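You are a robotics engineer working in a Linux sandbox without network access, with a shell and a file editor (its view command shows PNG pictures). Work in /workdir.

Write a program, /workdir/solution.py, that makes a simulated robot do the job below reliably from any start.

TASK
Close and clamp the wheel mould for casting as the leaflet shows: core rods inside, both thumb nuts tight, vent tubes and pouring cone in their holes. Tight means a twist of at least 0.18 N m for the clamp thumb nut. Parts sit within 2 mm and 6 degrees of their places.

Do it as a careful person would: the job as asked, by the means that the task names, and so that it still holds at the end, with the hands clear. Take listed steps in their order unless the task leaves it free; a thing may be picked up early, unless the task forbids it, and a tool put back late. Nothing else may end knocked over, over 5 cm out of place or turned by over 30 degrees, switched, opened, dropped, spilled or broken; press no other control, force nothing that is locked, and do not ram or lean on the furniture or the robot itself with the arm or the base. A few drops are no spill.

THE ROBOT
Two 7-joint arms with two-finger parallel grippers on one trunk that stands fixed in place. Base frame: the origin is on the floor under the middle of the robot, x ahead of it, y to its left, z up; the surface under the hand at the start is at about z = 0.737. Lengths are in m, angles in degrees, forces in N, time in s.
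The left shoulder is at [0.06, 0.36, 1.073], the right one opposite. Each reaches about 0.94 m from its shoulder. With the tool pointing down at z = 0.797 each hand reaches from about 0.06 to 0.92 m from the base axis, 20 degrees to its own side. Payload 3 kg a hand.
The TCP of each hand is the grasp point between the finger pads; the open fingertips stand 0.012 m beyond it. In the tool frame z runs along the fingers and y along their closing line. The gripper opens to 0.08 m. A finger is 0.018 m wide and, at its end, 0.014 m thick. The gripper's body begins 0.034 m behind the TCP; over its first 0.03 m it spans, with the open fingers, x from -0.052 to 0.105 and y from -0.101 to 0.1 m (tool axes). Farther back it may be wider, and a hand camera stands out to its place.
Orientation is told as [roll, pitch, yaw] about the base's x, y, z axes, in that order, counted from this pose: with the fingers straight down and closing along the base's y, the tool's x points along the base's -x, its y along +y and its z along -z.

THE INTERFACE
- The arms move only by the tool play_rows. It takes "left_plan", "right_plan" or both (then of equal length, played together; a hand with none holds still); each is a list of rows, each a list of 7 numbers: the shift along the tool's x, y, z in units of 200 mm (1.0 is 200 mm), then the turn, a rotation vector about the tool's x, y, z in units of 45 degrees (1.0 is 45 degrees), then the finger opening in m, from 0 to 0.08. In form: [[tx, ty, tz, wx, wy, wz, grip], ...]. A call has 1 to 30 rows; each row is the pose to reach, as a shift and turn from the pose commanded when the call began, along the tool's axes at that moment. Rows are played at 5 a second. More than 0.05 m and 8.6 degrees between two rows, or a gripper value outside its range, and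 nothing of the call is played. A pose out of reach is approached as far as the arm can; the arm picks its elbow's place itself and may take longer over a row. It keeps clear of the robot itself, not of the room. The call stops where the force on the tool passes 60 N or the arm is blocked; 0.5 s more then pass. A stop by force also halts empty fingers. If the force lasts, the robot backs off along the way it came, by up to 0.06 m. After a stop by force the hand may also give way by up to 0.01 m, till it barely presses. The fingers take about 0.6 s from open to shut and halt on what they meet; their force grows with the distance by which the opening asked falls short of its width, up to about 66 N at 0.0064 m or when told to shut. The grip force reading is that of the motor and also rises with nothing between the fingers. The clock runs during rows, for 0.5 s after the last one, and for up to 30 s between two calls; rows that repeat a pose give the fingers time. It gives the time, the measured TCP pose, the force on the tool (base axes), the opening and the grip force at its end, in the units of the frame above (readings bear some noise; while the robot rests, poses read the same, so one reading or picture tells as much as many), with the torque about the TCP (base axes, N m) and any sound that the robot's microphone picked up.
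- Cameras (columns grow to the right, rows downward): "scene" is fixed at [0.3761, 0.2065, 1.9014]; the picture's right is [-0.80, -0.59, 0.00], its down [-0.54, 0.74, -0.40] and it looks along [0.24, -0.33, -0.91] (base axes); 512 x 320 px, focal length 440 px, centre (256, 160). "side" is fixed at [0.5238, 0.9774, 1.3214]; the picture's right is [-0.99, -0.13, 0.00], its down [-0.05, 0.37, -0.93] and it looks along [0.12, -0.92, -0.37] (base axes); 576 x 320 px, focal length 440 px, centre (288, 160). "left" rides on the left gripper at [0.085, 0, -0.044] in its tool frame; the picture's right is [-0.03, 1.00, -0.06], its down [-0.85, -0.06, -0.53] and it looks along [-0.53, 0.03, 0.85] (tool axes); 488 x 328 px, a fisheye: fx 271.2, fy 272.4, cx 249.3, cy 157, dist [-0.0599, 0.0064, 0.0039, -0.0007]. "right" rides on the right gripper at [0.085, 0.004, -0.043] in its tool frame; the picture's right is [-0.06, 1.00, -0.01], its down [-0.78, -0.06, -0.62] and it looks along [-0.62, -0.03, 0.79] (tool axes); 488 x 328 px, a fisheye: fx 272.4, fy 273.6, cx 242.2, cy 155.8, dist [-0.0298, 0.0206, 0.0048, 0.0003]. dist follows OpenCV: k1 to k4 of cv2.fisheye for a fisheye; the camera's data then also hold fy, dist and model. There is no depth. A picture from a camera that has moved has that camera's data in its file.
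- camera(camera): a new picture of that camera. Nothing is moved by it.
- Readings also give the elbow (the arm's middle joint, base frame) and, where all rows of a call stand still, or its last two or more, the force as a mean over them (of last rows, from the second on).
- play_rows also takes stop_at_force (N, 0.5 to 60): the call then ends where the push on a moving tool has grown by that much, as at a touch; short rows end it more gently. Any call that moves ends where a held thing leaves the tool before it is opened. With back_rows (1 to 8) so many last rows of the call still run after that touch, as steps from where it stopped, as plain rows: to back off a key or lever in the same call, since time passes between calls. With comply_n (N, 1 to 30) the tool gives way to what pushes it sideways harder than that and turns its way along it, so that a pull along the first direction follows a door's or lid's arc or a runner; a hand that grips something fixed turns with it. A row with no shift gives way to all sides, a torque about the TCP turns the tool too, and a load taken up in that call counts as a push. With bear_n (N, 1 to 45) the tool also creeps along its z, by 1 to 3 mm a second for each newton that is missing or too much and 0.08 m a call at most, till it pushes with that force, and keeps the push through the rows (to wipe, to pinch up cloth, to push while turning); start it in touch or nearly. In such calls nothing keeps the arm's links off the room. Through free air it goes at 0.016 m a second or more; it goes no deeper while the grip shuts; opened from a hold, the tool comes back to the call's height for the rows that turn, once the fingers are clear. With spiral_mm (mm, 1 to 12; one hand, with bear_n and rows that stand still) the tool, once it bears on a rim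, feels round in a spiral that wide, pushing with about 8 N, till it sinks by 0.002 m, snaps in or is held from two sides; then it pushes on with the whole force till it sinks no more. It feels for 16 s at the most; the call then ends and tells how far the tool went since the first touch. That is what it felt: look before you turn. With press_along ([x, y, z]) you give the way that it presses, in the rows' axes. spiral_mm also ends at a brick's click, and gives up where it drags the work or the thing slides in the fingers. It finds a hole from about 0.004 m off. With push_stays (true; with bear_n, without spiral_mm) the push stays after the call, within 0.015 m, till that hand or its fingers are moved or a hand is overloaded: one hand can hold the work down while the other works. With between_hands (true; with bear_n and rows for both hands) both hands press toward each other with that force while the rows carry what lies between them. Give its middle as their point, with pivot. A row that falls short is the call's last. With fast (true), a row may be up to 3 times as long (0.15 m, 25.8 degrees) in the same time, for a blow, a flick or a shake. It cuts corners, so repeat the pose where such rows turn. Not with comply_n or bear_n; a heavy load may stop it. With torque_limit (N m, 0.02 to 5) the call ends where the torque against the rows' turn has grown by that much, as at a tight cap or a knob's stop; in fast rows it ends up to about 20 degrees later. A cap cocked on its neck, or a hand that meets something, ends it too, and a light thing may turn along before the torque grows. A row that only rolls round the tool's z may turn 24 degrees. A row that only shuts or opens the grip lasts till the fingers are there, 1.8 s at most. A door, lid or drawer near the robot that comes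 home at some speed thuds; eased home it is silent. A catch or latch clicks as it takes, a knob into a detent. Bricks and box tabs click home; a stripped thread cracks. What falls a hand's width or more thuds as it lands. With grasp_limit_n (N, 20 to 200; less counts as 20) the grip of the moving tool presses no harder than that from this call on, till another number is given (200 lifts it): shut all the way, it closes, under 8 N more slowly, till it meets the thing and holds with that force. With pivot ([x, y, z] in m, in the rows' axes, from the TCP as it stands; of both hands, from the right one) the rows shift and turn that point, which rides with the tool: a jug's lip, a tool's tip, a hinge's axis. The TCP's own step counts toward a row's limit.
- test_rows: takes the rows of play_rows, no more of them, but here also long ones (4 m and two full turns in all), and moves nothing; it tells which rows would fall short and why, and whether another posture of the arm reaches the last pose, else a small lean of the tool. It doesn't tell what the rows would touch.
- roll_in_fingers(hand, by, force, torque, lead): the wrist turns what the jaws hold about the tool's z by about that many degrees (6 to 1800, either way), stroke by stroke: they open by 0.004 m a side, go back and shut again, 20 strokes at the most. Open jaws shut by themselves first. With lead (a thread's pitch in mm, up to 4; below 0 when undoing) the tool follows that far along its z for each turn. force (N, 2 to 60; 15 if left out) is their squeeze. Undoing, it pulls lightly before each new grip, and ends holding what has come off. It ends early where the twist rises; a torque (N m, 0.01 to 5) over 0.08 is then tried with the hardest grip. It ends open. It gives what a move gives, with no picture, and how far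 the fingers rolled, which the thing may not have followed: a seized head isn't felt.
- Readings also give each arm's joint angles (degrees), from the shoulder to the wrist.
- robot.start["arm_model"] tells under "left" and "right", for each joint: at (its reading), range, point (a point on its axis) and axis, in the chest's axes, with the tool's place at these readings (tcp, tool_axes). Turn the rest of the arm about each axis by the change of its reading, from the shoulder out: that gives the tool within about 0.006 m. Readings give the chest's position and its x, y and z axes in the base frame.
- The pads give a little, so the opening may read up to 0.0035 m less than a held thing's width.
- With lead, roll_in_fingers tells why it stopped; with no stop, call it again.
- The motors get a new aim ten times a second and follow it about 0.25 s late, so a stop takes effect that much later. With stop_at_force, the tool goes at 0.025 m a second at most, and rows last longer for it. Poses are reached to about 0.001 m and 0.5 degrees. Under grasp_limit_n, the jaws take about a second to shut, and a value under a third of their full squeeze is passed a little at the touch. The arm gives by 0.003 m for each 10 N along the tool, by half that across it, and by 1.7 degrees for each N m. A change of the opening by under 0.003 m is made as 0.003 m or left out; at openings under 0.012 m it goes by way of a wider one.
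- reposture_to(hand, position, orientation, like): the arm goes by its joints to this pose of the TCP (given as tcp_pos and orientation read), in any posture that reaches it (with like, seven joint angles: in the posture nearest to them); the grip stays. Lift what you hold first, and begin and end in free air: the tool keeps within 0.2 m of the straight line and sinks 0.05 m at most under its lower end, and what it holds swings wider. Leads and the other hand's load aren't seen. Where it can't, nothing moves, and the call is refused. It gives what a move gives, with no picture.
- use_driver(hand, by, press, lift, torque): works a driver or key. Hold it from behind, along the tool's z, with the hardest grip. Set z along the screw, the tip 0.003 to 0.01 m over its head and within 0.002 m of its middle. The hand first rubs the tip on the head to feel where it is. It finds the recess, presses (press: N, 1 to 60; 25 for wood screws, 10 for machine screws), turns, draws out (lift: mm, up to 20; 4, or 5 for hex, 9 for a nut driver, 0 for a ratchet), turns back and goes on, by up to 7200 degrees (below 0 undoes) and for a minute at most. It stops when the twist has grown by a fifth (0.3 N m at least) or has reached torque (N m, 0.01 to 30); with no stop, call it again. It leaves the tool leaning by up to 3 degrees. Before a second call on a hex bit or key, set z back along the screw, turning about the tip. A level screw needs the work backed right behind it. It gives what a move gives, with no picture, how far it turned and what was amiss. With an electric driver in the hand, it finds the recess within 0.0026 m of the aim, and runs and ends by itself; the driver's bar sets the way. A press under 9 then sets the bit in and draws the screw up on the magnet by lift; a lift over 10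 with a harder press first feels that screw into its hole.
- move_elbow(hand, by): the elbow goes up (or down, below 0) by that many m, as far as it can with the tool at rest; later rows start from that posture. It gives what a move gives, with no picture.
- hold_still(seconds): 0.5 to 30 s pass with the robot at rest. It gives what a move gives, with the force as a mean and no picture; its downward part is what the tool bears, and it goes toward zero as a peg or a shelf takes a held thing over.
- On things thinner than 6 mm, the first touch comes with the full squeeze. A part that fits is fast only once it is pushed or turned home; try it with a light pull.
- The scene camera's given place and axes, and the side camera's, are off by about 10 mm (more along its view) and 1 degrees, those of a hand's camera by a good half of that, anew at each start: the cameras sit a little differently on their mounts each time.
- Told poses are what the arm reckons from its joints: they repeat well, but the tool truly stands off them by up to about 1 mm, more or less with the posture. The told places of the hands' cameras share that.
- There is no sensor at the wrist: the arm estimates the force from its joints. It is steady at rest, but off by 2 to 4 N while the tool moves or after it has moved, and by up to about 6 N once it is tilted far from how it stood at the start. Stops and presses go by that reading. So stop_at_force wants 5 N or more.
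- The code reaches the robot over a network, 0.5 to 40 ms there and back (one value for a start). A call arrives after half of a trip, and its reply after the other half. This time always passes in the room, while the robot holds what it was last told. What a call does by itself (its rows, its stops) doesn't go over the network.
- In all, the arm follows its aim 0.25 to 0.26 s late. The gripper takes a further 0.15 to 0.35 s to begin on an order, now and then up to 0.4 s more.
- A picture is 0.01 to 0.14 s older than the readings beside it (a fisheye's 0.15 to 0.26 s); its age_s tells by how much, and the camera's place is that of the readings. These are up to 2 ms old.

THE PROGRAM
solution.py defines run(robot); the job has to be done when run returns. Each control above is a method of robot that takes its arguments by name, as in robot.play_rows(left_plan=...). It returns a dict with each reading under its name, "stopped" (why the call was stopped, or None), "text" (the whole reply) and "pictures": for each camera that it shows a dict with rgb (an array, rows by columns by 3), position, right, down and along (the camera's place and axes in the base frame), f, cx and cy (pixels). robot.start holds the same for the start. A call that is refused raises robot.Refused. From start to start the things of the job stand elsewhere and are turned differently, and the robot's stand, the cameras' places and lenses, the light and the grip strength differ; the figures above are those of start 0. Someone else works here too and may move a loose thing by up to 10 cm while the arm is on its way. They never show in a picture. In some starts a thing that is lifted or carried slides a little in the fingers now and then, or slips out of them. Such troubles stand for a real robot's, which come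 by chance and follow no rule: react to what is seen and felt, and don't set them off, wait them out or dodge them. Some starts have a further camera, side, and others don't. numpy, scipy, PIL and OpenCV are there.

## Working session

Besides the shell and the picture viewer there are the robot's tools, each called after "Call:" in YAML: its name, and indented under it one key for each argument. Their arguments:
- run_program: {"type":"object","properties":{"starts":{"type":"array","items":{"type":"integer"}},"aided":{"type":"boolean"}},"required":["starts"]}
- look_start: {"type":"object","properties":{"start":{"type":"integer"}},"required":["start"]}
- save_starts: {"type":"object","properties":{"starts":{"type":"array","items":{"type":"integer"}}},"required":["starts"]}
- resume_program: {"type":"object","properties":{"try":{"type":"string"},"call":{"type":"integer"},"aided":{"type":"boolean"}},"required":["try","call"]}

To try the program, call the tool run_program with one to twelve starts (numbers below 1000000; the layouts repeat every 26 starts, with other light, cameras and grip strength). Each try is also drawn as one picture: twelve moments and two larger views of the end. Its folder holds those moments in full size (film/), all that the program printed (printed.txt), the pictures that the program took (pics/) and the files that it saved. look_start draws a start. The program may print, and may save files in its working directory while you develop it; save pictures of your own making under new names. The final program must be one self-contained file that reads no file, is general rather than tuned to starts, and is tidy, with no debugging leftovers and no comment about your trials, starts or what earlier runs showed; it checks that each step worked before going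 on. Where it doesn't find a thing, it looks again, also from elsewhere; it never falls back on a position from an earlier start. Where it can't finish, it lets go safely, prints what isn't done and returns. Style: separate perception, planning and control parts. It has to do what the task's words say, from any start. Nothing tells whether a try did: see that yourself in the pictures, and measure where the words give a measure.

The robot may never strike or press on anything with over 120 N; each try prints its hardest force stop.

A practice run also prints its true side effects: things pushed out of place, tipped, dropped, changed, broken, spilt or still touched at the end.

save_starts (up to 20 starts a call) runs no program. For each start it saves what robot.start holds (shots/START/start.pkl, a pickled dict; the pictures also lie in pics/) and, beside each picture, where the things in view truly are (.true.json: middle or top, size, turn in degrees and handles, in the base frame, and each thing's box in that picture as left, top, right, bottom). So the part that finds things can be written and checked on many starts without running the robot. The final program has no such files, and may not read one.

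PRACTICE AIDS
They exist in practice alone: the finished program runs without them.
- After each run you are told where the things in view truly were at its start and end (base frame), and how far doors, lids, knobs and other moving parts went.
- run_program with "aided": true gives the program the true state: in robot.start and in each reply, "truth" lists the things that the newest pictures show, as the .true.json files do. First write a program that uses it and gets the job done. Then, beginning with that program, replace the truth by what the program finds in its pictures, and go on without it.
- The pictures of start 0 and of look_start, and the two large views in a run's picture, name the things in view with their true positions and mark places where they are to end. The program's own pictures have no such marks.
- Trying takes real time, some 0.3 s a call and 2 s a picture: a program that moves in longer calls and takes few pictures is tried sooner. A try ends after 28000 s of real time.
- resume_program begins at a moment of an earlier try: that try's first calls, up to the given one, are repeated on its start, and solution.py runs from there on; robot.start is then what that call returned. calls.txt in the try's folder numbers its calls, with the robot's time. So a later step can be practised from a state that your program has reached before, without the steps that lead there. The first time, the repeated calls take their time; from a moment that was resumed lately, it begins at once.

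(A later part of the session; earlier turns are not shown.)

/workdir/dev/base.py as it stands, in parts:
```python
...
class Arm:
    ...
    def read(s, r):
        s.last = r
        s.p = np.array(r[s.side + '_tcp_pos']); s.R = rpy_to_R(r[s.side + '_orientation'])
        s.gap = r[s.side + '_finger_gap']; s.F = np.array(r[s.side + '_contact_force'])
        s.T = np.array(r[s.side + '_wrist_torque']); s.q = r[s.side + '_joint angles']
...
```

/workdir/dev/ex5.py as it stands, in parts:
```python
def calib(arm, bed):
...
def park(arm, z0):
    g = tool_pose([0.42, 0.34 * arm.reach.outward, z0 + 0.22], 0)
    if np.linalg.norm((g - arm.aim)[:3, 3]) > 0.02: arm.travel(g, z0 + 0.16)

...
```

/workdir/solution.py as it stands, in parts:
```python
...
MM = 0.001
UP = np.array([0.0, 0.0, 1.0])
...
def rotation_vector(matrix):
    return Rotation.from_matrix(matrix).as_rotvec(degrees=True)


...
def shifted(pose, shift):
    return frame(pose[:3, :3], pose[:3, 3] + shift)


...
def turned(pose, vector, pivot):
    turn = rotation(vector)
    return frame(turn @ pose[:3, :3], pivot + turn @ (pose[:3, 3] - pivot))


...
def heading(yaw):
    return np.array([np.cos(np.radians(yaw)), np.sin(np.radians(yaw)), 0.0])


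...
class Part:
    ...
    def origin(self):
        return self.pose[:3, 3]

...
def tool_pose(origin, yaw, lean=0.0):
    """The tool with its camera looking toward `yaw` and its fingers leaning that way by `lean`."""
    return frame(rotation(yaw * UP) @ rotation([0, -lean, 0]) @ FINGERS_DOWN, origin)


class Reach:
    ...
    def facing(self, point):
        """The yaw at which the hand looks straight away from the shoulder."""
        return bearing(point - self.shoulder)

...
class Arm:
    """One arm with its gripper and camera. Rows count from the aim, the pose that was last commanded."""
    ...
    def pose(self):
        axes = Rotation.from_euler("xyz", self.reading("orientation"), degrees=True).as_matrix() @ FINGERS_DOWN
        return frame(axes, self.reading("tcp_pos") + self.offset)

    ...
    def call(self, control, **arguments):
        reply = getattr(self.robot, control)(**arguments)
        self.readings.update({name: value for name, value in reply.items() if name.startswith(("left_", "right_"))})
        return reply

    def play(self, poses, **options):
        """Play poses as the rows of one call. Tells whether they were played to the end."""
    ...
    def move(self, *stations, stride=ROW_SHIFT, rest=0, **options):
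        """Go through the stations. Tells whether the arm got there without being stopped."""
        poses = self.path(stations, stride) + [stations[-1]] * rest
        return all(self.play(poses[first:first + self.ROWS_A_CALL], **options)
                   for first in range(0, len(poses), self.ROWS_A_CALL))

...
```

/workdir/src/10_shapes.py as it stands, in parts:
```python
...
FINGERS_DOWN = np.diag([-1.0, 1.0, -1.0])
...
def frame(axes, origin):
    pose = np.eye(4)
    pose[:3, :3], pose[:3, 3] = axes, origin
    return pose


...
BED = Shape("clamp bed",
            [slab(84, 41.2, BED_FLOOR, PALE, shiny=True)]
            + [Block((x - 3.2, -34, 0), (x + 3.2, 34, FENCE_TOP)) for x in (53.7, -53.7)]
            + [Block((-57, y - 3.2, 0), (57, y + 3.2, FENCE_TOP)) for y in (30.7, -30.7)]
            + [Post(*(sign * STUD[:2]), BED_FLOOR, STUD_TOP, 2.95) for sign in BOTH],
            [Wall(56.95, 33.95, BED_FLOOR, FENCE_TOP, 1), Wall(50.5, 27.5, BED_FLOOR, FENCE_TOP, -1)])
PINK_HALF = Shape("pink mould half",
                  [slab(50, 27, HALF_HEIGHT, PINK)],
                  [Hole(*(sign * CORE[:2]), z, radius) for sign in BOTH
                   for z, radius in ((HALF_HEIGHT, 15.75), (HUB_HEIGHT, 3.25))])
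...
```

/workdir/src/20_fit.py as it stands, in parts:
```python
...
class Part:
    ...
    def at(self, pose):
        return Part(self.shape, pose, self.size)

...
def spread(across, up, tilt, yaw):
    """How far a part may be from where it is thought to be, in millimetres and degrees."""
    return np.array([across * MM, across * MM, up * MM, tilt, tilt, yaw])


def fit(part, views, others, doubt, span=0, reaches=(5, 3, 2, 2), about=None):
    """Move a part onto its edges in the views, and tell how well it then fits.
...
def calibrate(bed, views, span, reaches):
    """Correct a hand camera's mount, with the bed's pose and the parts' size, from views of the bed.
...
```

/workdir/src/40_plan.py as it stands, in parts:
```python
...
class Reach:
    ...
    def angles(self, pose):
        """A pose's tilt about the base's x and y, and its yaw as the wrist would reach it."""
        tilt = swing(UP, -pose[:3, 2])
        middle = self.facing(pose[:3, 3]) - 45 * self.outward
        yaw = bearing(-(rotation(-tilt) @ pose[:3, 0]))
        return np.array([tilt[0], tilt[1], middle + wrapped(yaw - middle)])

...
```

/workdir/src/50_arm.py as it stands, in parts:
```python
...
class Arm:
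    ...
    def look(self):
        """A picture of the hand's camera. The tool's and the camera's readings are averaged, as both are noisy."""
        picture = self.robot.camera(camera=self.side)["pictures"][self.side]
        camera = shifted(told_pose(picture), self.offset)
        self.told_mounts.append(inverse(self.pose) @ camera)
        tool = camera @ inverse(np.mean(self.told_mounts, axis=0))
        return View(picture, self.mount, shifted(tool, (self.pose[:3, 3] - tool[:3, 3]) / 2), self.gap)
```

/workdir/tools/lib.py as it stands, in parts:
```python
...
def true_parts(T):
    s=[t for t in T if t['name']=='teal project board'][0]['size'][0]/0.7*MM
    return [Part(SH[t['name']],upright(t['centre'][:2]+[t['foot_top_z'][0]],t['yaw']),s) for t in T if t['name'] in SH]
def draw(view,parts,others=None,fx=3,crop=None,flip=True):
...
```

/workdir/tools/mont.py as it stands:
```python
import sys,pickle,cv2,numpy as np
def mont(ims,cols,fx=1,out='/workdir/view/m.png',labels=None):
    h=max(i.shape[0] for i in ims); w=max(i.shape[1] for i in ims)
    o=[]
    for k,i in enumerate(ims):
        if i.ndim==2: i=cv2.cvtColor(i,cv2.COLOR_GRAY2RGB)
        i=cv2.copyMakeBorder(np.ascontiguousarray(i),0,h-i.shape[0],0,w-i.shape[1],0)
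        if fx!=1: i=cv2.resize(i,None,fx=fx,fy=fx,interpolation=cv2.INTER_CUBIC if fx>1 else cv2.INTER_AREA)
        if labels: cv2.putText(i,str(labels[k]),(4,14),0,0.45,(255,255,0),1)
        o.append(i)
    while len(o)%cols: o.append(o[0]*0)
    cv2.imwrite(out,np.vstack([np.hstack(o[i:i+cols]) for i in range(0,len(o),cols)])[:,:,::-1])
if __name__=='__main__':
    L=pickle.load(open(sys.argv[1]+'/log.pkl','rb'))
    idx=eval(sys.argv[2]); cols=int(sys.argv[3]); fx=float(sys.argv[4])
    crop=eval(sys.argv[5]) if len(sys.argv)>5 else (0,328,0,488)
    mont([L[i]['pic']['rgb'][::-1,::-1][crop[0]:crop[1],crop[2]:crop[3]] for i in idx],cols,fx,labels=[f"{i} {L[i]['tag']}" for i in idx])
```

View /workdir/view/m.png

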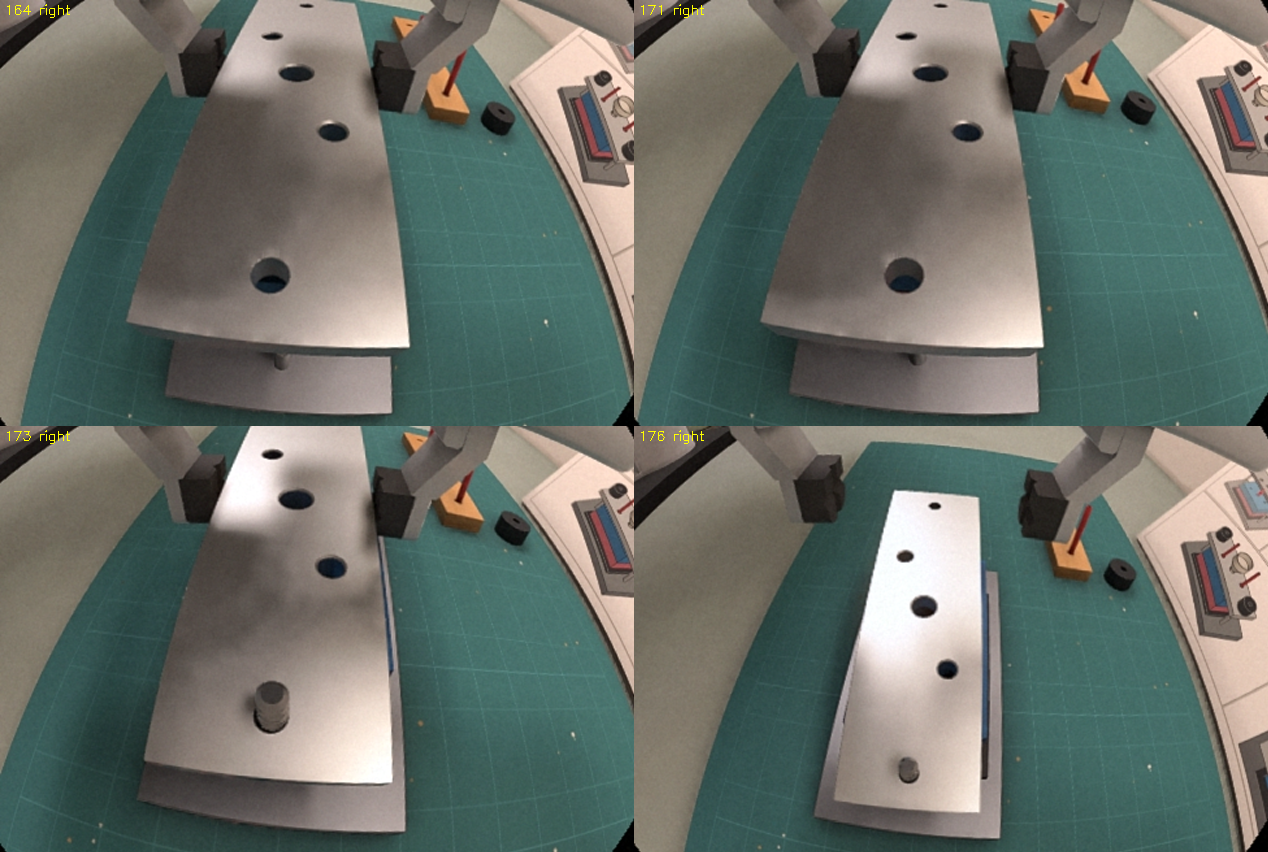

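```bash
cd /workdir && cat > dev/ex6.py <<'E'


def run(robot):
    rd = dict(robot.start); L, R = Arm(robot, 'left', rd), Arm(robot, 'right', rd)
    R.move(tool_pose([0.42, -0.32, 1.0], 0))
    rng = np.random.default_rng(0)
    for P0 in (tool_pose([0.595, -0.037, 0.86], -46), tool_pose([0.7, 0.1, 0.86], -90)):
        L.move(P0, rest=3); tan = heading(L.reach.facing(P0[:3, 3]) + 90); rad = heading(L.reach.facing(P0[:3, 3]))
        def S(a, t, z, yaw=0): return shifted(turned(a, yaw * UP, a[:3, 3]), (t * tan + z * UP) * MM)
        D = {'A': lambda a: [S(a, 0, 5), S(a, 0, 5), S(a, 0, 2.5), a, a],
             'B': lambda a: [S(a, 4, 5), S(a, 4, 5), S(a, 2, 2.5), a, a],
             'C': lambda a: [S(a, 0, 15), S(a, 0, 15), S(a, 0, 10), S(a, 0, 5), a, a],
             'D': lambda a: [S(a, 0, 5), S(a, 0, 5), S(a, 0, 2.5)] + [a] * 8,
             'E': lambda a: [S(a, 4, 5, 3), S(a, 4, 5, 3), S(a, 2, 2.5, 1.5), a, a],
             'F': lambda a: [S(a, 4, 9, 3), S(a, 4, 9, 3), S(a, 0, 9), S(a, 0, 7.5), S(a, 0, 6), S(a, 0, 4.5), S(a, 0, 3), S(a, 0, 1.5), a, a]}
        for k, f in D.items():
            out = []
            for i in range(10):
                c = rng.uniform(-.6, .6, 2); a = shifted(P0, (c[0] * rad + c[1] * tan) * MM)
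                L.play(f(a)); e = (L.pose - a)[:3, 3] / MM; r = rotation_vector(L.pose[:3, :3] @ a[:3, :3].T)
                L.play([S(a, 0, -1.5), S(a, 0, -3)]); e2 = (L.pose - L.aim)[:3, 3] / MM
                out.append([*c, e @ rad, e @ tan, e[2], r[2], e2 @ rad, e2 @ tan])
            out = np.array(out); print(k, 'sd', out[:, 2:].std(0), 'mean', out[:, 2:].mean(0))
            if k in 'AF': print(np.round(out.T[[0, 2, 6, 1, 3, 7]], 1))
E
cat src/*.py dev/ex6.py dev/wrap.py > solution.py
```

```text
(no output)
```

Call:
run_program:
  starts: [24]
  aided: true

```text
start 24: the program ran to its end; ended at 351 s after 243 calls; force stops 0; side effects: none; picture: runs/011_start24/film.png
truly, at the start (base frame, m): pink mould half middle [0.581, -0.182, 0.756], turned -61.0 degrees; blue mould half middle [0.547, 0.163, 0.754], turned 148.0 degrees; pressure plate middle [0.693, -0.03, 0.749], turned 78.0 degrees; brass core rod middle [0.68, 0.227, 0.76], turned 94.0 degrees; vent tube middle [0.685, 0.144, 0.773], turned 107.0 degrees; brass core rod middle [0.705, 0.191, 0.762], turned 153.0 degrees; vent tube middle [0.704, 0.101, 0.775], turned -67.0 degrees; pouring cone middle [0.731, -0.162, 0.768], turned -127.0 degrees; clamp thumb nut middle [0.751, 0.09, 0.752], turned 153.0 degrees; clamp thumb nut middle [0.737, -0.306, 0.752], turned 84.0 degrees; clamp bed middle [0.594, -0.013, 0.775], turned -90.0 degrees; teal project board middle [0.639, -0.013, 0.749], turned -90.0 degrees
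truly, at the end (base frame, m): pink mould half middle [0.581, -0.182, 0.756], turned -61.0 degrees; blue mould half middle [0.547, 0.163, 0.754], turned 148.0 degrees; pressure plate middle [0.693, -0.03, 0.749], turned 78.0 degrees; brass core rod middle [0.68, 0.227, 0.76], turned 94.0 degrees; vent tube middle [0.685, 0.144, 0.773], turned 107.0 degrees; brass core rod middle [0.705, 0.191, 0.762], turned 153.0 degrees; vent tube middle [0.704, 0.101, 0.775], turned -67.0 degrees; pouring cone middle [0.731, -0.162, 0.768], turned -127.0 degrees; clamp thumb nut middle [0.751, 0.09, 0.752], turned 153.0 degrees; clamp thumb nut middle [0.737, -0.306, 0.752], turned 84.0 degrees; teal project board middle [0.639, -0.013, 0.749], turned -90.0 degrees; clamp bed middle [0.594, -0.013, 0.775], turned -90.0 degrees; mould leaflet middle [0.907, -0.031, 0.869], turned -91.0 degrees
A sd [0.32 0.22 0.21 0.   0.31 0.25] mean [-0.25  0.35 -0.08  0.2  -0.23  0.41]
[[ 0.2 -0.6  0.4  0.1  0.1  0.4  0.4  0.3  0.4 -0.2]
 [ 0.2 -0.2 -0.1  0.1 -0.1 -0.7 -0.8 -0.5 -0.4  0.1]
 [ 0.1 -0.3 -0.1  0.1  0.1 -0.6 -0.8 -0.3 -0.6  0.1]
 [-0.3 -0.6  0.5  0.3  0.5 -0.6 -0.6 -0.4  0.  -0.1]
 [ 0.5  0.5  0.5  0.6  0.3  0.2  0.2 -0.1  0.4  0.5]
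 [ 0.6  0.4  0.6  0.8  0.5  0.7  0.2 -0.   0.1  0.3]]
B sd [0.23 0.24 0.27 0.   0.23 0.24] mean [-0.12  0.17 -0.08  0.2  -0.22  0.19]
C sd [0.13 0.29 0.17 0.   0.16 0.25] mean [-0.29  0.2  -0.08  0.2  -0.31  0.35]
D sd [0.21 0.28 0.25 0.   0.22 0.28] mean [-0.27  0.13  0.03  0.2  -0.19  0.31]
E sd [0.19 0.16 0.19 0.1  0.22 0.16] mean [-0.06 -0.16 -0.08  0.06  0.01  0.07]
F sd [0.24 0.31 0.3  0.1  0.28 0.25] mean [-0.33  0.23 -0.14  0.17 -0.28  0.33]
[[-0.   0.4 -0.3 -0.1 -0.6  0.1  0.3  0.3  0.5  0.4]
 [ 0.1 -0.1 -0.4 -0.2 -0.6 -0.4 -0.5 -0.2 -0.6 -0.3]
 [ 0.4 -0.1 -0.4 -0.2 -0.5 -0.4 -0.5 -0.2 -0.7 -0.1]
 [-0.3  0.5  0.   0.5  0.3 -0.6 -0.6  0.  -0.5 -0.5]
 [ 0.2 -0.  -0.2 -0.1 -0.   0.6  0.1  0.5  0.7  0.6]
 [ 0.2 -0.   0.2  0.2  0.2  0.5  0.3  0.4  0.9  0.5]]
A sd [0.25 0.26 0.21 0.   0.22 0.36] mean [-0.46  0.17  0.1   0.   -0.37  0.24]
[[-0.2  0.6 -0.3  0.5 -0.5  0.1  0.4 -0.3  0.4  0.6]
 [-0.5 -0.6 -0.8 -0.1 -0.8 -0.3 -0.2 -0.6 -0.6 -0.2]
 [-0.4 -0.3 -0.5 -0.1 -0.8 -0.4 -0.2 -0.7 -0.4 -0.1]
 [-0.1  0.1 -0.3 -0.3 -0.3  0.1  0.1 -0.1  0.2 -0.2]
 [-0.2 -0.1  0.4 -0.2 -0.1  0.5  0.3  0.5  0.1  0.3]
 [-0.4 -0.2  0.5 -0.2  0.1  0.6  0.4  0.8  0.3  0.3]]
B sd [0.29 0.25 0.21 0.   0.2  0.24] mean [-0.41  0.38  0.11  0.   -0.33  0.41]
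C sd [0.2  0.15 0.26 0.   0.22 0.19] mean [-0.36  0.41 -0.04 -0.   -0.38  0.49]
D sd [0.34 0.14 0.22 0.   0.31 0.19] mean [-0.43  0.43  0.07 -0.   -0.46  0.44]
E sd [0.2  0.24 0.29 0.12 0.24 0.26] mean [-0.5   0.42  0.08  0.08 -0.45  0.44]
F sd [0.18 0.17 0.22 0.13 0.18 0.16] mean [-0.27  0.57  0.1   0.07 -0.22  0.64]
[[ 0.5 -0.5  0.4 -0.   0.2  0.3  0.  -0.5 -0.4 -0. ]
 [-0.4 -0.2 -0.   0.1 -0.3 -0.4 -0.4 -0.3 -0.5 -0.4]
 [-0.5 -0.3 -0.2  0.1  0.  -0.2 -0.3 -0.1 -0.4 -0.4]
 [-0.4 -0.5  0.2 -0.4 -0.2 -0.   0.3  0.1  0.4  0.6]
 [ 0.5  0.9  0.4  0.7  0.4  0.3  0.6  0.7  0.5  0.7]
 [ 0.4  0.6  0.7  0.7  0.7  0.4  0.9  0.6  0.6  0.7]]
cpu 1
```

```bash
cd /workdir && head -18 runs/011_start24/printed.txt
```

```text
A sd [0.32 0.22 0.21 0.   0.31 0.25] mean [-0.25  0.35 -0.08  0.2  -0.23  0.41]
[[ 0.2 -0.6  0.4  0.1  0.1  0.4  0.4  0.3  0.4 -0.2]
 [ 0.2 -0.2 -0.1  0.1 -0.1 -0.7 -0.8 -0.5 -0.4  0.1]
 [ 0.1 -0.3 -0.1  0.1  0.1 -0.6 -0.8 -0.3 -0.6  0.1]
 [-0.3 -0.6  0.5  0.3  0.5 -0.6 -0.6 -0.4  0.  -0.1]
 [ 0.5  0.5  0.5  0.6  0.3  0.2  0.2 -0.1  0.4  0.5]
 [ 0.6  0.4  0.6  0.8  0.5  0.7  0.2 -0.   0.1  0.3]]
B sd [0.23 0.24 0.27 0.   0.23 0.24] mean [-0.12  0.17 -0.08  0.2  -0.22  0.19]
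C sd [0.13 0.29 0.17 0.   0.16 0.25] mean [-0.29  0.2  -0.08  0.2  -0.31  0.35]
D sd [0.21 0.28 0.25 0.   0.22 0.28] mean [-0.27  0.13  0.03  0.2  -0.19  0.31]
E sd [0.19 0.16 0.19 0.1  0.22 0.16] mean [-0.06 -0.16 -0.08  0.06  0.01  0.07]
F sd [0.24 0.31 0.3  0.1  0.28 0.25] mean [-0.33  0.23 -0.14  0.17 -0.28  0.33]
[[-0.   0.4 -0.3 -0.1 -0.6  0.1  0.3  0.3  0.5  0.4]
 [ 0.1 -0.1 -0.4 -0.2 -0.6 -0.4 -0.5 -0.2 -0.6 -0.3]
 [ 0.4 -0.1 -0.4 -0.2 -0.5 -0.4 -0.5 -0.2 -0.7 -0.1]
 [-0.3  0.5  0.   0.5  0.3 -0.6 -0.6  0.  -0.5 -0.5]
 [ 0.2 -0.  -0.2 -0.1 -0.   0.6  0.1  0.5  0.7  0.6]
 [ 0.2 -0.   0.2  0.2  0.2  0.5  0.3  0.4  0.9  0.5]]
```

```bash
cd /workdir && cat > tools/replay.py <<'E'
"""Replays a run's log through a program (no checks on the commands), for offline study."""
import glob,pickle
class Done(BaseException): pass
class Replay:
    class Refused(Exception): pass
    def __init__(s,run,upto=10**9):
        s.L=pickle.load(open(glob.glob(f'/workdir/runs/{run:03d}_*')[0]+'/log.pkl','rb')); s.start=s.L[0][2]; s.i=0; s.upto=upto
    def __getattr__(s,n):
        def f(**kw):
            s.i+=1
            if s.i>=len(s.L) or s.i>s.upto or s.L[s.i][0]!=n: raise Done(f'{s.i} {n}')
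            return s.L[s.i][2]
        return f
def load_views(run,Arm):
    """All hand views of a run, by call number, with uncalibrated mounts."""
    R=Replay(run); rd=dict(R.start); arms={s:Arm(R,s,rd) for s in('left','right')}; V={}
    for i,(n,kw,r) in enumerate(R.L):
        if n=='camera':
            if kw['camera'] in arms: R.i=i-1; V[i]=arms[kw['camera']].look(); V[i].side=kw['camera']; V[i].truth=r.get('truth')
        else: rd.update(r)
    return R,arms,V
E
cat > dev/t4.py <<'E'
exec(open('/workdir/tools/lib.py').read())
from replay import *
R,arms,V=load_views(10,Arm)
parts=true_parts(R.start['truth']); bed=[p for p in parts if p.shape is BED][0]; pink=[p for p in parts if p.shape is PINK_HALF][0]
vs=[]
for i in (3,5,7,9,11,13):
    vs.append(V[i]); calibrate(bed,vs,30,(8,6,4,3,2,2))
print(calibrate(bed,vs,0,(2,2,2)))
held=frame(FINGERS_DOWN,[0,0,.020])
for i in (42,44,50): V[i].load=pink.at(V[i].tool@held)
for i in (3,5,7,9,11,13,29,31,35,40,42,44,50):
    for sz in (.01,3):
        b=bed.at(bed.pose); s=fit(b,[V[i]],[],spread(2,sz,.01,1),reaches=(3,2,2,2))
        print(i,round(s,2),(b.origin-bed.origin)/MM,rotation_vector(b.pose[:3,:3]@bed.pose[:3,:3].T)[2].round(2),end='   ')
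    print(arms['left'].reach.angles(V[i].tool))
mont([draw(V[i],[bed]+([V[i].load] if V[i].load else []),fx=1.4) for i in (9,42,44,50)],2)
E
python dev/t4.py
```

```text
[np.float64(0.9935794542536116), np.float64(0.9928057553956835), np.float64(0.9894242068155111), np.float64(0.9932735426008968), np.float64(0.9930458970792768), np.float64(0.9914893617021276)]
3 0.99 [-0.03 -0.22 -0.  ] 0.04   3 0.99 [ 0.   -0.23 -0.14] 0.04   [ 0.08  0.03 -0.02]
5 0.99 [ 0.16 -0.02  0.02] 0.01   5 0.99 [ 0.05 -0.02  0.34] 0.01   [ 0.09  0.04 -0.01]
7 0.99 [ 0.03  0.11 -0.01] -0.01   7 0.99 [ 0.04  0.06 -0.16] -0.01   [  0.07  -0.29 -89.91]
9 0.99 [-0.2   0.21 -0.01] -0.02   9 0.99 [-0.1   0.22 -0.24] -0.04   [-0.07  0.07 40.12]
11 0.99 [-0.02  0.05 -0.  ] 0.0   11 0.99 [-0.01  0.05 -0.01] 0.0   [ -0.21 -25.04  -0.01]
13 0.99 [ 0.1  -0.08  0.  ] 0.01   13 0.99 [ 0.02 -0.08  0.21] 0.01   [-0.22 20.08 -0.  ]
29 0.96 [-0.14  0.07  0.  ] 0.01   29 0.96 [-0.32  0.04  0.3 ] -0.01   [  0.11  -0.06 -60.85]
31 0.95 [ 0.38 -0.06  0.  ] 0.01   31 0.93 [-0.47 -0.17  0.99] -0.03   [  0.08  -0.09 -60.85]
35 0.9 [ 0.67 -0.31  0.  ] -0.17   35 0.93 [ 0.57 -0.34  0.31] -0.17   [  0.07  -0.09 -60.85]
40 0.97 [ 0.23 -0.25  0.  ] 0.01   40 0.97 [-0.18 -0.3   0.61] 0.02   [  0.07  -0.05 -60.84]
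42 0.98 [-0.14  0.97 -0.  ] -0.05   42 0.98 [-0.14  0.96 -0.01] -0.05   [  0.31   0.12 -90.24]
44 0.68 [0.12 0.13 0.  ] -0.04   44 0.71 [0.13 0.16 0.06] -0.02   [  0.32   0.13 -90.22]
50 0.81 [-0.04  0.02  0.01] -0.23   50 0.83 [-0.07  0.04  0.25] -0.22   [  0.66  -0.02 -90.27]
```

View /workdir/view/m.png

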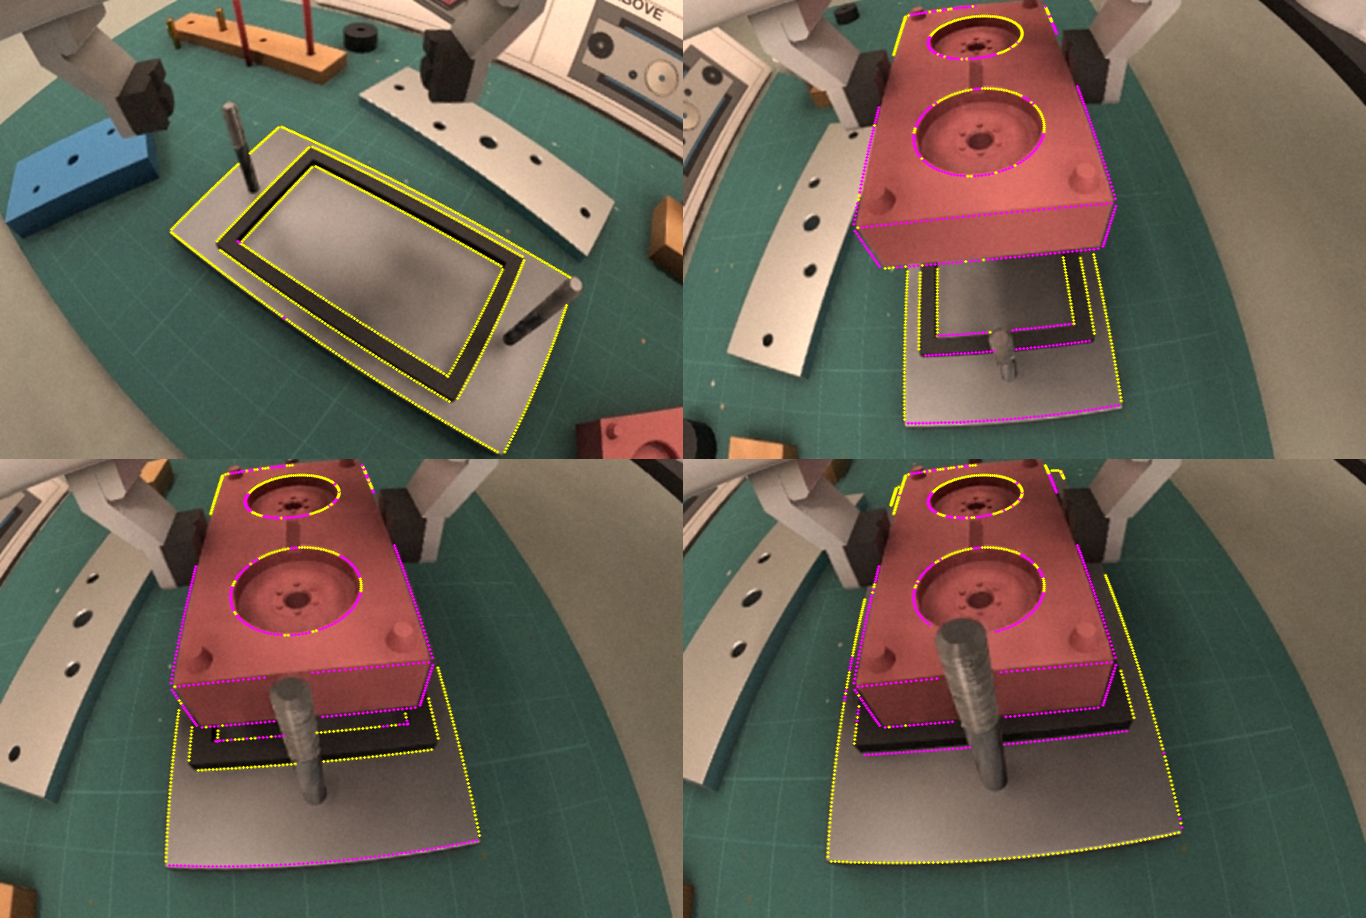

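```bash
cd /workdir && python - <<'E'
s=open('dev/ex5.py').read()
open('dev/common.py','w').write(s[:s.index('def run(robot)')])
E
cat > dev/ex7.py <<'E'


def run(robot):
    rd = dict(robot.start); arms = {s: Arm(robot, s, rd) for s in ('left', 'right')}
    T = robot.start['truth']; size = [t for t in T if t['name'] == 'teal project board'][0]['size'][0] / 0.7 * MM
    parts = true_parts(T, size); bed = [p for p in parts if p.shape is BED][0]; z0 = bed.origin[2]
    A = arms['left']; park(arms['right'], z0); calib(A, bed)
    def meas(tag):
        v = A.look(); b = bed.at(bed.pose); s = fit(b, [v], [], spread(2, 3, .01, 1), reaches=(5, 3, 2, 2))
        print(tag, round(s, 2), (b.origin - bed.origin) / MM, rotation_vector(b.pose[:3, :3] @ bed.pose[:3, :3].T)[2].round(2), 'pose-aim', (A.pose - A.aim)[:3, 3] / MM, TAP.log[-1][2]['pictures']['left'].get('age_s'))
    g = tool_pose(bed.origin + [0, 0, 0.095], -90)
    for d in ([0, .035, 0], [0, -.035, 0], [.035, 0, 0], [-.035, 0, 0], [0, 0, .035], [0, .004, 0], [0, -.004, 0]):
        A.move(shifted(g, d), rest=2); A.move(g, rest=1); meas(str(d))
        A.call('hold_still', seconds=1); meas('     later')
    for yaw in (-180, -150, -120, -90, -60, -30, 0, 30):
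        g = tool_pose(bed.origin + [0, 0, 0.095], yaw); A.move(shifted(g, [0, .01, .02])); A.move(g, rest=4); meas(yaw)
E
cat src/*.py dev/common.py dev/ex7.py dev/wrap.py > solution.py
```

```text
(no output)
```

Call:
run_program:
  starts: [24]
  aided: true

```text
start 24: the program ran to its end; ended at 79 s after 72 calls; force stops 0; side effects: none; picture: runs/012_start24/film.png
truly, at the start (base frame, m): pink mould half middle [0.581, -0.182, 0.756], turned -61.0 degrees; blue mould half middle [0.547, 0.163, 0.754], turned 148.0 degrees; pressure plate middle [0.693, -0.03, 0.749], turned 78.0 degrees; brass core rod middle [0.68, 0.227, 0.76], turned 94.0 degrees; vent tube middle [0.685, 0.144, 0.773], turned 107.0 degrees; brass core rod middle [0.705, 0.191, 0.762], turned 153.0 degrees; vent tube middle [0.704, 0.101, 0.775], turned -67.0 degrees; pouring cone middle [0.731, -0.162, 0.768], turned -127.0 degrees; clamp thumb nut middle [0.751, 0.09, 0.752], turned 153.0 degrees; clamp thumb nut middle [0.737, -0.306, 0.752], turned 84.0 degrees; clamp bed middle [0.594, -0.013, 0.775], turned -90.0 degrees; teal project board middle [0.639, -0.013, 0.749], turned -90.0 degrees
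truly, at the end (base frame, m): pink mould half middle [0.581, -0.182, 0.756], turned -61.0 degrees; blue mould half middle [0.547, 0.163, 0.754], turned 148.0 degrees; pressure plate middle [0.693, -0.03, 0.749], turned 78.0 degrees; brass core rod middle [0.68, 0.227, 0.76], turned 94.0 degrees; vent tube middle [0.685, 0.144, 0.773], turned 107.0 degrees; brass core rod middle [0.705, 0.191, 0.762], turned 153.0 degrees; vent tube middle [0.704, 0.101, 0.775], turned -67.0 degrees; pouring cone middle [0.731, -0.162, 0.768], turned -127.0 degrees; clamp thumb nut middle [0.751, 0.09, 0.752], turned 153.0 degrees; clamp thumb nut middle [0.737, -0.306, 0.752], turned 84.0 degrees; clamp bed middle [0.594, -0.013, 0.775], turned -90.0 degrees; teal project board middle [0.639, -0.013, 0.749], turned -90.0 degrees; mould leaflet middle [0.907, -0.031, 0.869], turned -91.0 degrees
[13 t=21] left [0.99 0.99 1.   0.99 0.99 0.99] [593.76 -11.8  744.26] 1.0007220389005347
[0, 0.035, 0] 0.99 [-0.24  0.27 -0.13] -0.07 pose-aim [ 0.24  0.2  -0.06] 0.17
     later 0.99 [-0.01  0.27  0.  ] -0.07 pose-aim [0.34 0.4  0.04] 0.184
[0, -0.035, 0] 0.99 [ 0.12  0.35 -0.15] -0.05 pose-aim [0.84 0.2  0.14] 0.171
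     later 0.99 [-0.01  0.22  0.07] -0.06 pose-aim [0.64 0.2  0.04] 0.174
[0.035, 0, 0] 0.99 [0.11 0.1  0.02] -0.05 pose-aim [0.64 0.5  0.44] 0.161
     later 0.99 [ 0.03  0.32 -0.07] -0.05 pose-aim [0.54 0.5  0.24] 0.175
[-0.035, 0, 0] 0.99 [-0.14  0.36 -0.02] -0.05 pose-aim [ 0.04  0.3  -0.16] 0.162
     later 0.99 [-0.03  0.18  0.15] -0.04 pose-aim [ 0.04  0.3  -0.06] 0.165
[0, 0, 0.035] 0.99 [-0.27  0.32  0.09] -0.04 pose-aim [0.04 0.4  0.34] 0.152
     later 0.99 [-0.1   0.22  0.06] -0.03 pose-aim [0.14 0.6  0.34] 0.165
[0, 0.004, 0] 0.99 [-0.15  0.18  0.1 ] -0.06 pose-aim [0.44 0.6  0.54] 0.152
     later 0.99 [-0.03  0.23  0.07] -0.06 pose-aim [0.34 0.5  0.34] 0.156
[0, -0.004, 0] 0.99 [0.13 0.2  0.1 ] -0.05 pose-aim [0.04 0.   0.34] 0.176
     later 0.99 [ 0.06  0.19 -0.01] -0.06 pose-aim [0.14 0.   0.34] 0.156
-180 0.94 [0.56 0.19 0.03] -0.02 pose-aim [0.24 0.3  0.04] 0.153
-150 0.98 [0.52 0.24 0.12] -0.02 pose-aim [ 0.44  0.4  -0.06] 0.184
-120 0.97 [0.11 0.51 0.32] -0.08 pose-aim [ 0.04  0.3  -0.36] 0.171
-90 0.99 [-0.07  0.27 -0.01] -0.07 pose-aim [ 0.24  0.1  -0.36] 0.158
-60 0.99 [-0.26  0.04 -0.  ] -0.09 pose-aim [0.44 0.4  0.04] 0.155
-30 0.99 [-0.26 -0.09  0.08] -0.03 pose-aim [-0.26  0.4  -0.46] 0.175
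0 0.99 [-0.13 -0.1   0.1 ] -0.03 pose-aim [0.44 0.4  0.34] 0.162
30 0.99 [-0.07 -0.27  0.3 ] -0.01 pose-aim [ 0.04  0.4  -0.16] 0.182
cpu 2
```

```bash
cd /workdir && cat >> dev/t4.py <<'E'
M=arms['left'].told_mounts; m=np.mean(M,0)
ids=[0]+[i for i in V if V[i].side=='left']
for i,x in list(zip(ids,M))[:24]: print(i,(x-m)[:3,3]/MM,rotation_vector(x[:3,:3]@m[:3,:3].T))
b=bed.at(bed.pose); fit(b,[V[42]],[],spread(2,.01,.01,1),reaches=(3,2,2,2))
mont([draw(V[i],[b],fx=2.6)[400:,250:950] for i in (7,42,44,50)],2)
E
python dev/t4.py | tail -24
```

```text
0 [ 0.14 -0.15  0.07] [-0.01 -0.06 -0.01]
3 [-0.04  0.13 -0.19] [0.02 0.01 0.04]
5 [ 0.16  0.13 -0.09] [0.02 0.03 0.02]
7 [0.15 0.14 0.36] [ 0.02 -0.04  0.03]
9 [ 0.04 -0.15 -0.13] [ 0.03 -0.01 -0.01]
11 [-0.12  0.19 -0.17] [ 0.02 -0.05 -0.03]
13 [ 0.46 -0.12 -0.3 ] [-0.04 -0.04 -0.06]
29 [0.18 0.1  0.11] [-0.    0.06  0.05]
31 [ 0.06 -0.46 -0.09] [-0.01  0.02 -0.06]
35 [ 0.04 -0.02  0.21] [-0.02  0.01 -0.06]
37 [ 0.04 -0.02  0.21] [ 0.01  0.02 -0.06]
40 [-0.16 -0.09 -0.49] [0.03 0.04 0.03]
42 [-0.3   0.05 -0.11] [0.03 0.01 0.03]
44 [ 0.1   0.05 -0.11] [0.04 0.02 0.02]
50 [-0.06  0.08  0.06] [-0.01  0.07 -0.03]
52 [-0.12 -0.04  0.39] [-0.03 -0.   -0.01]
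55 [ 0.31 -0.2  -0.11] [ 0.02  0.04 -0.04]
57 [ 0.24 -0.15  0.08] [-0.03 -0.04 -0.04]
59 [-0.25  0.07 -0.23] [ 0.03 -0.02  0.01]
64 [-0.2  -0.18 -0.01] [ 0.04 -0.   -0.06]
66 [-0.11 -0.07 -0.01] [ 0.04 -0.    0.03]
69 [ 0.07  0.07 -0.01] [ 0.04 -0.    0.03]
71 [-0.14 -0.02 -0.03] [0.03 0.01 0.01]
73 [0.04 0.13 0.15] [ 0.   -0.03  0.02]
```

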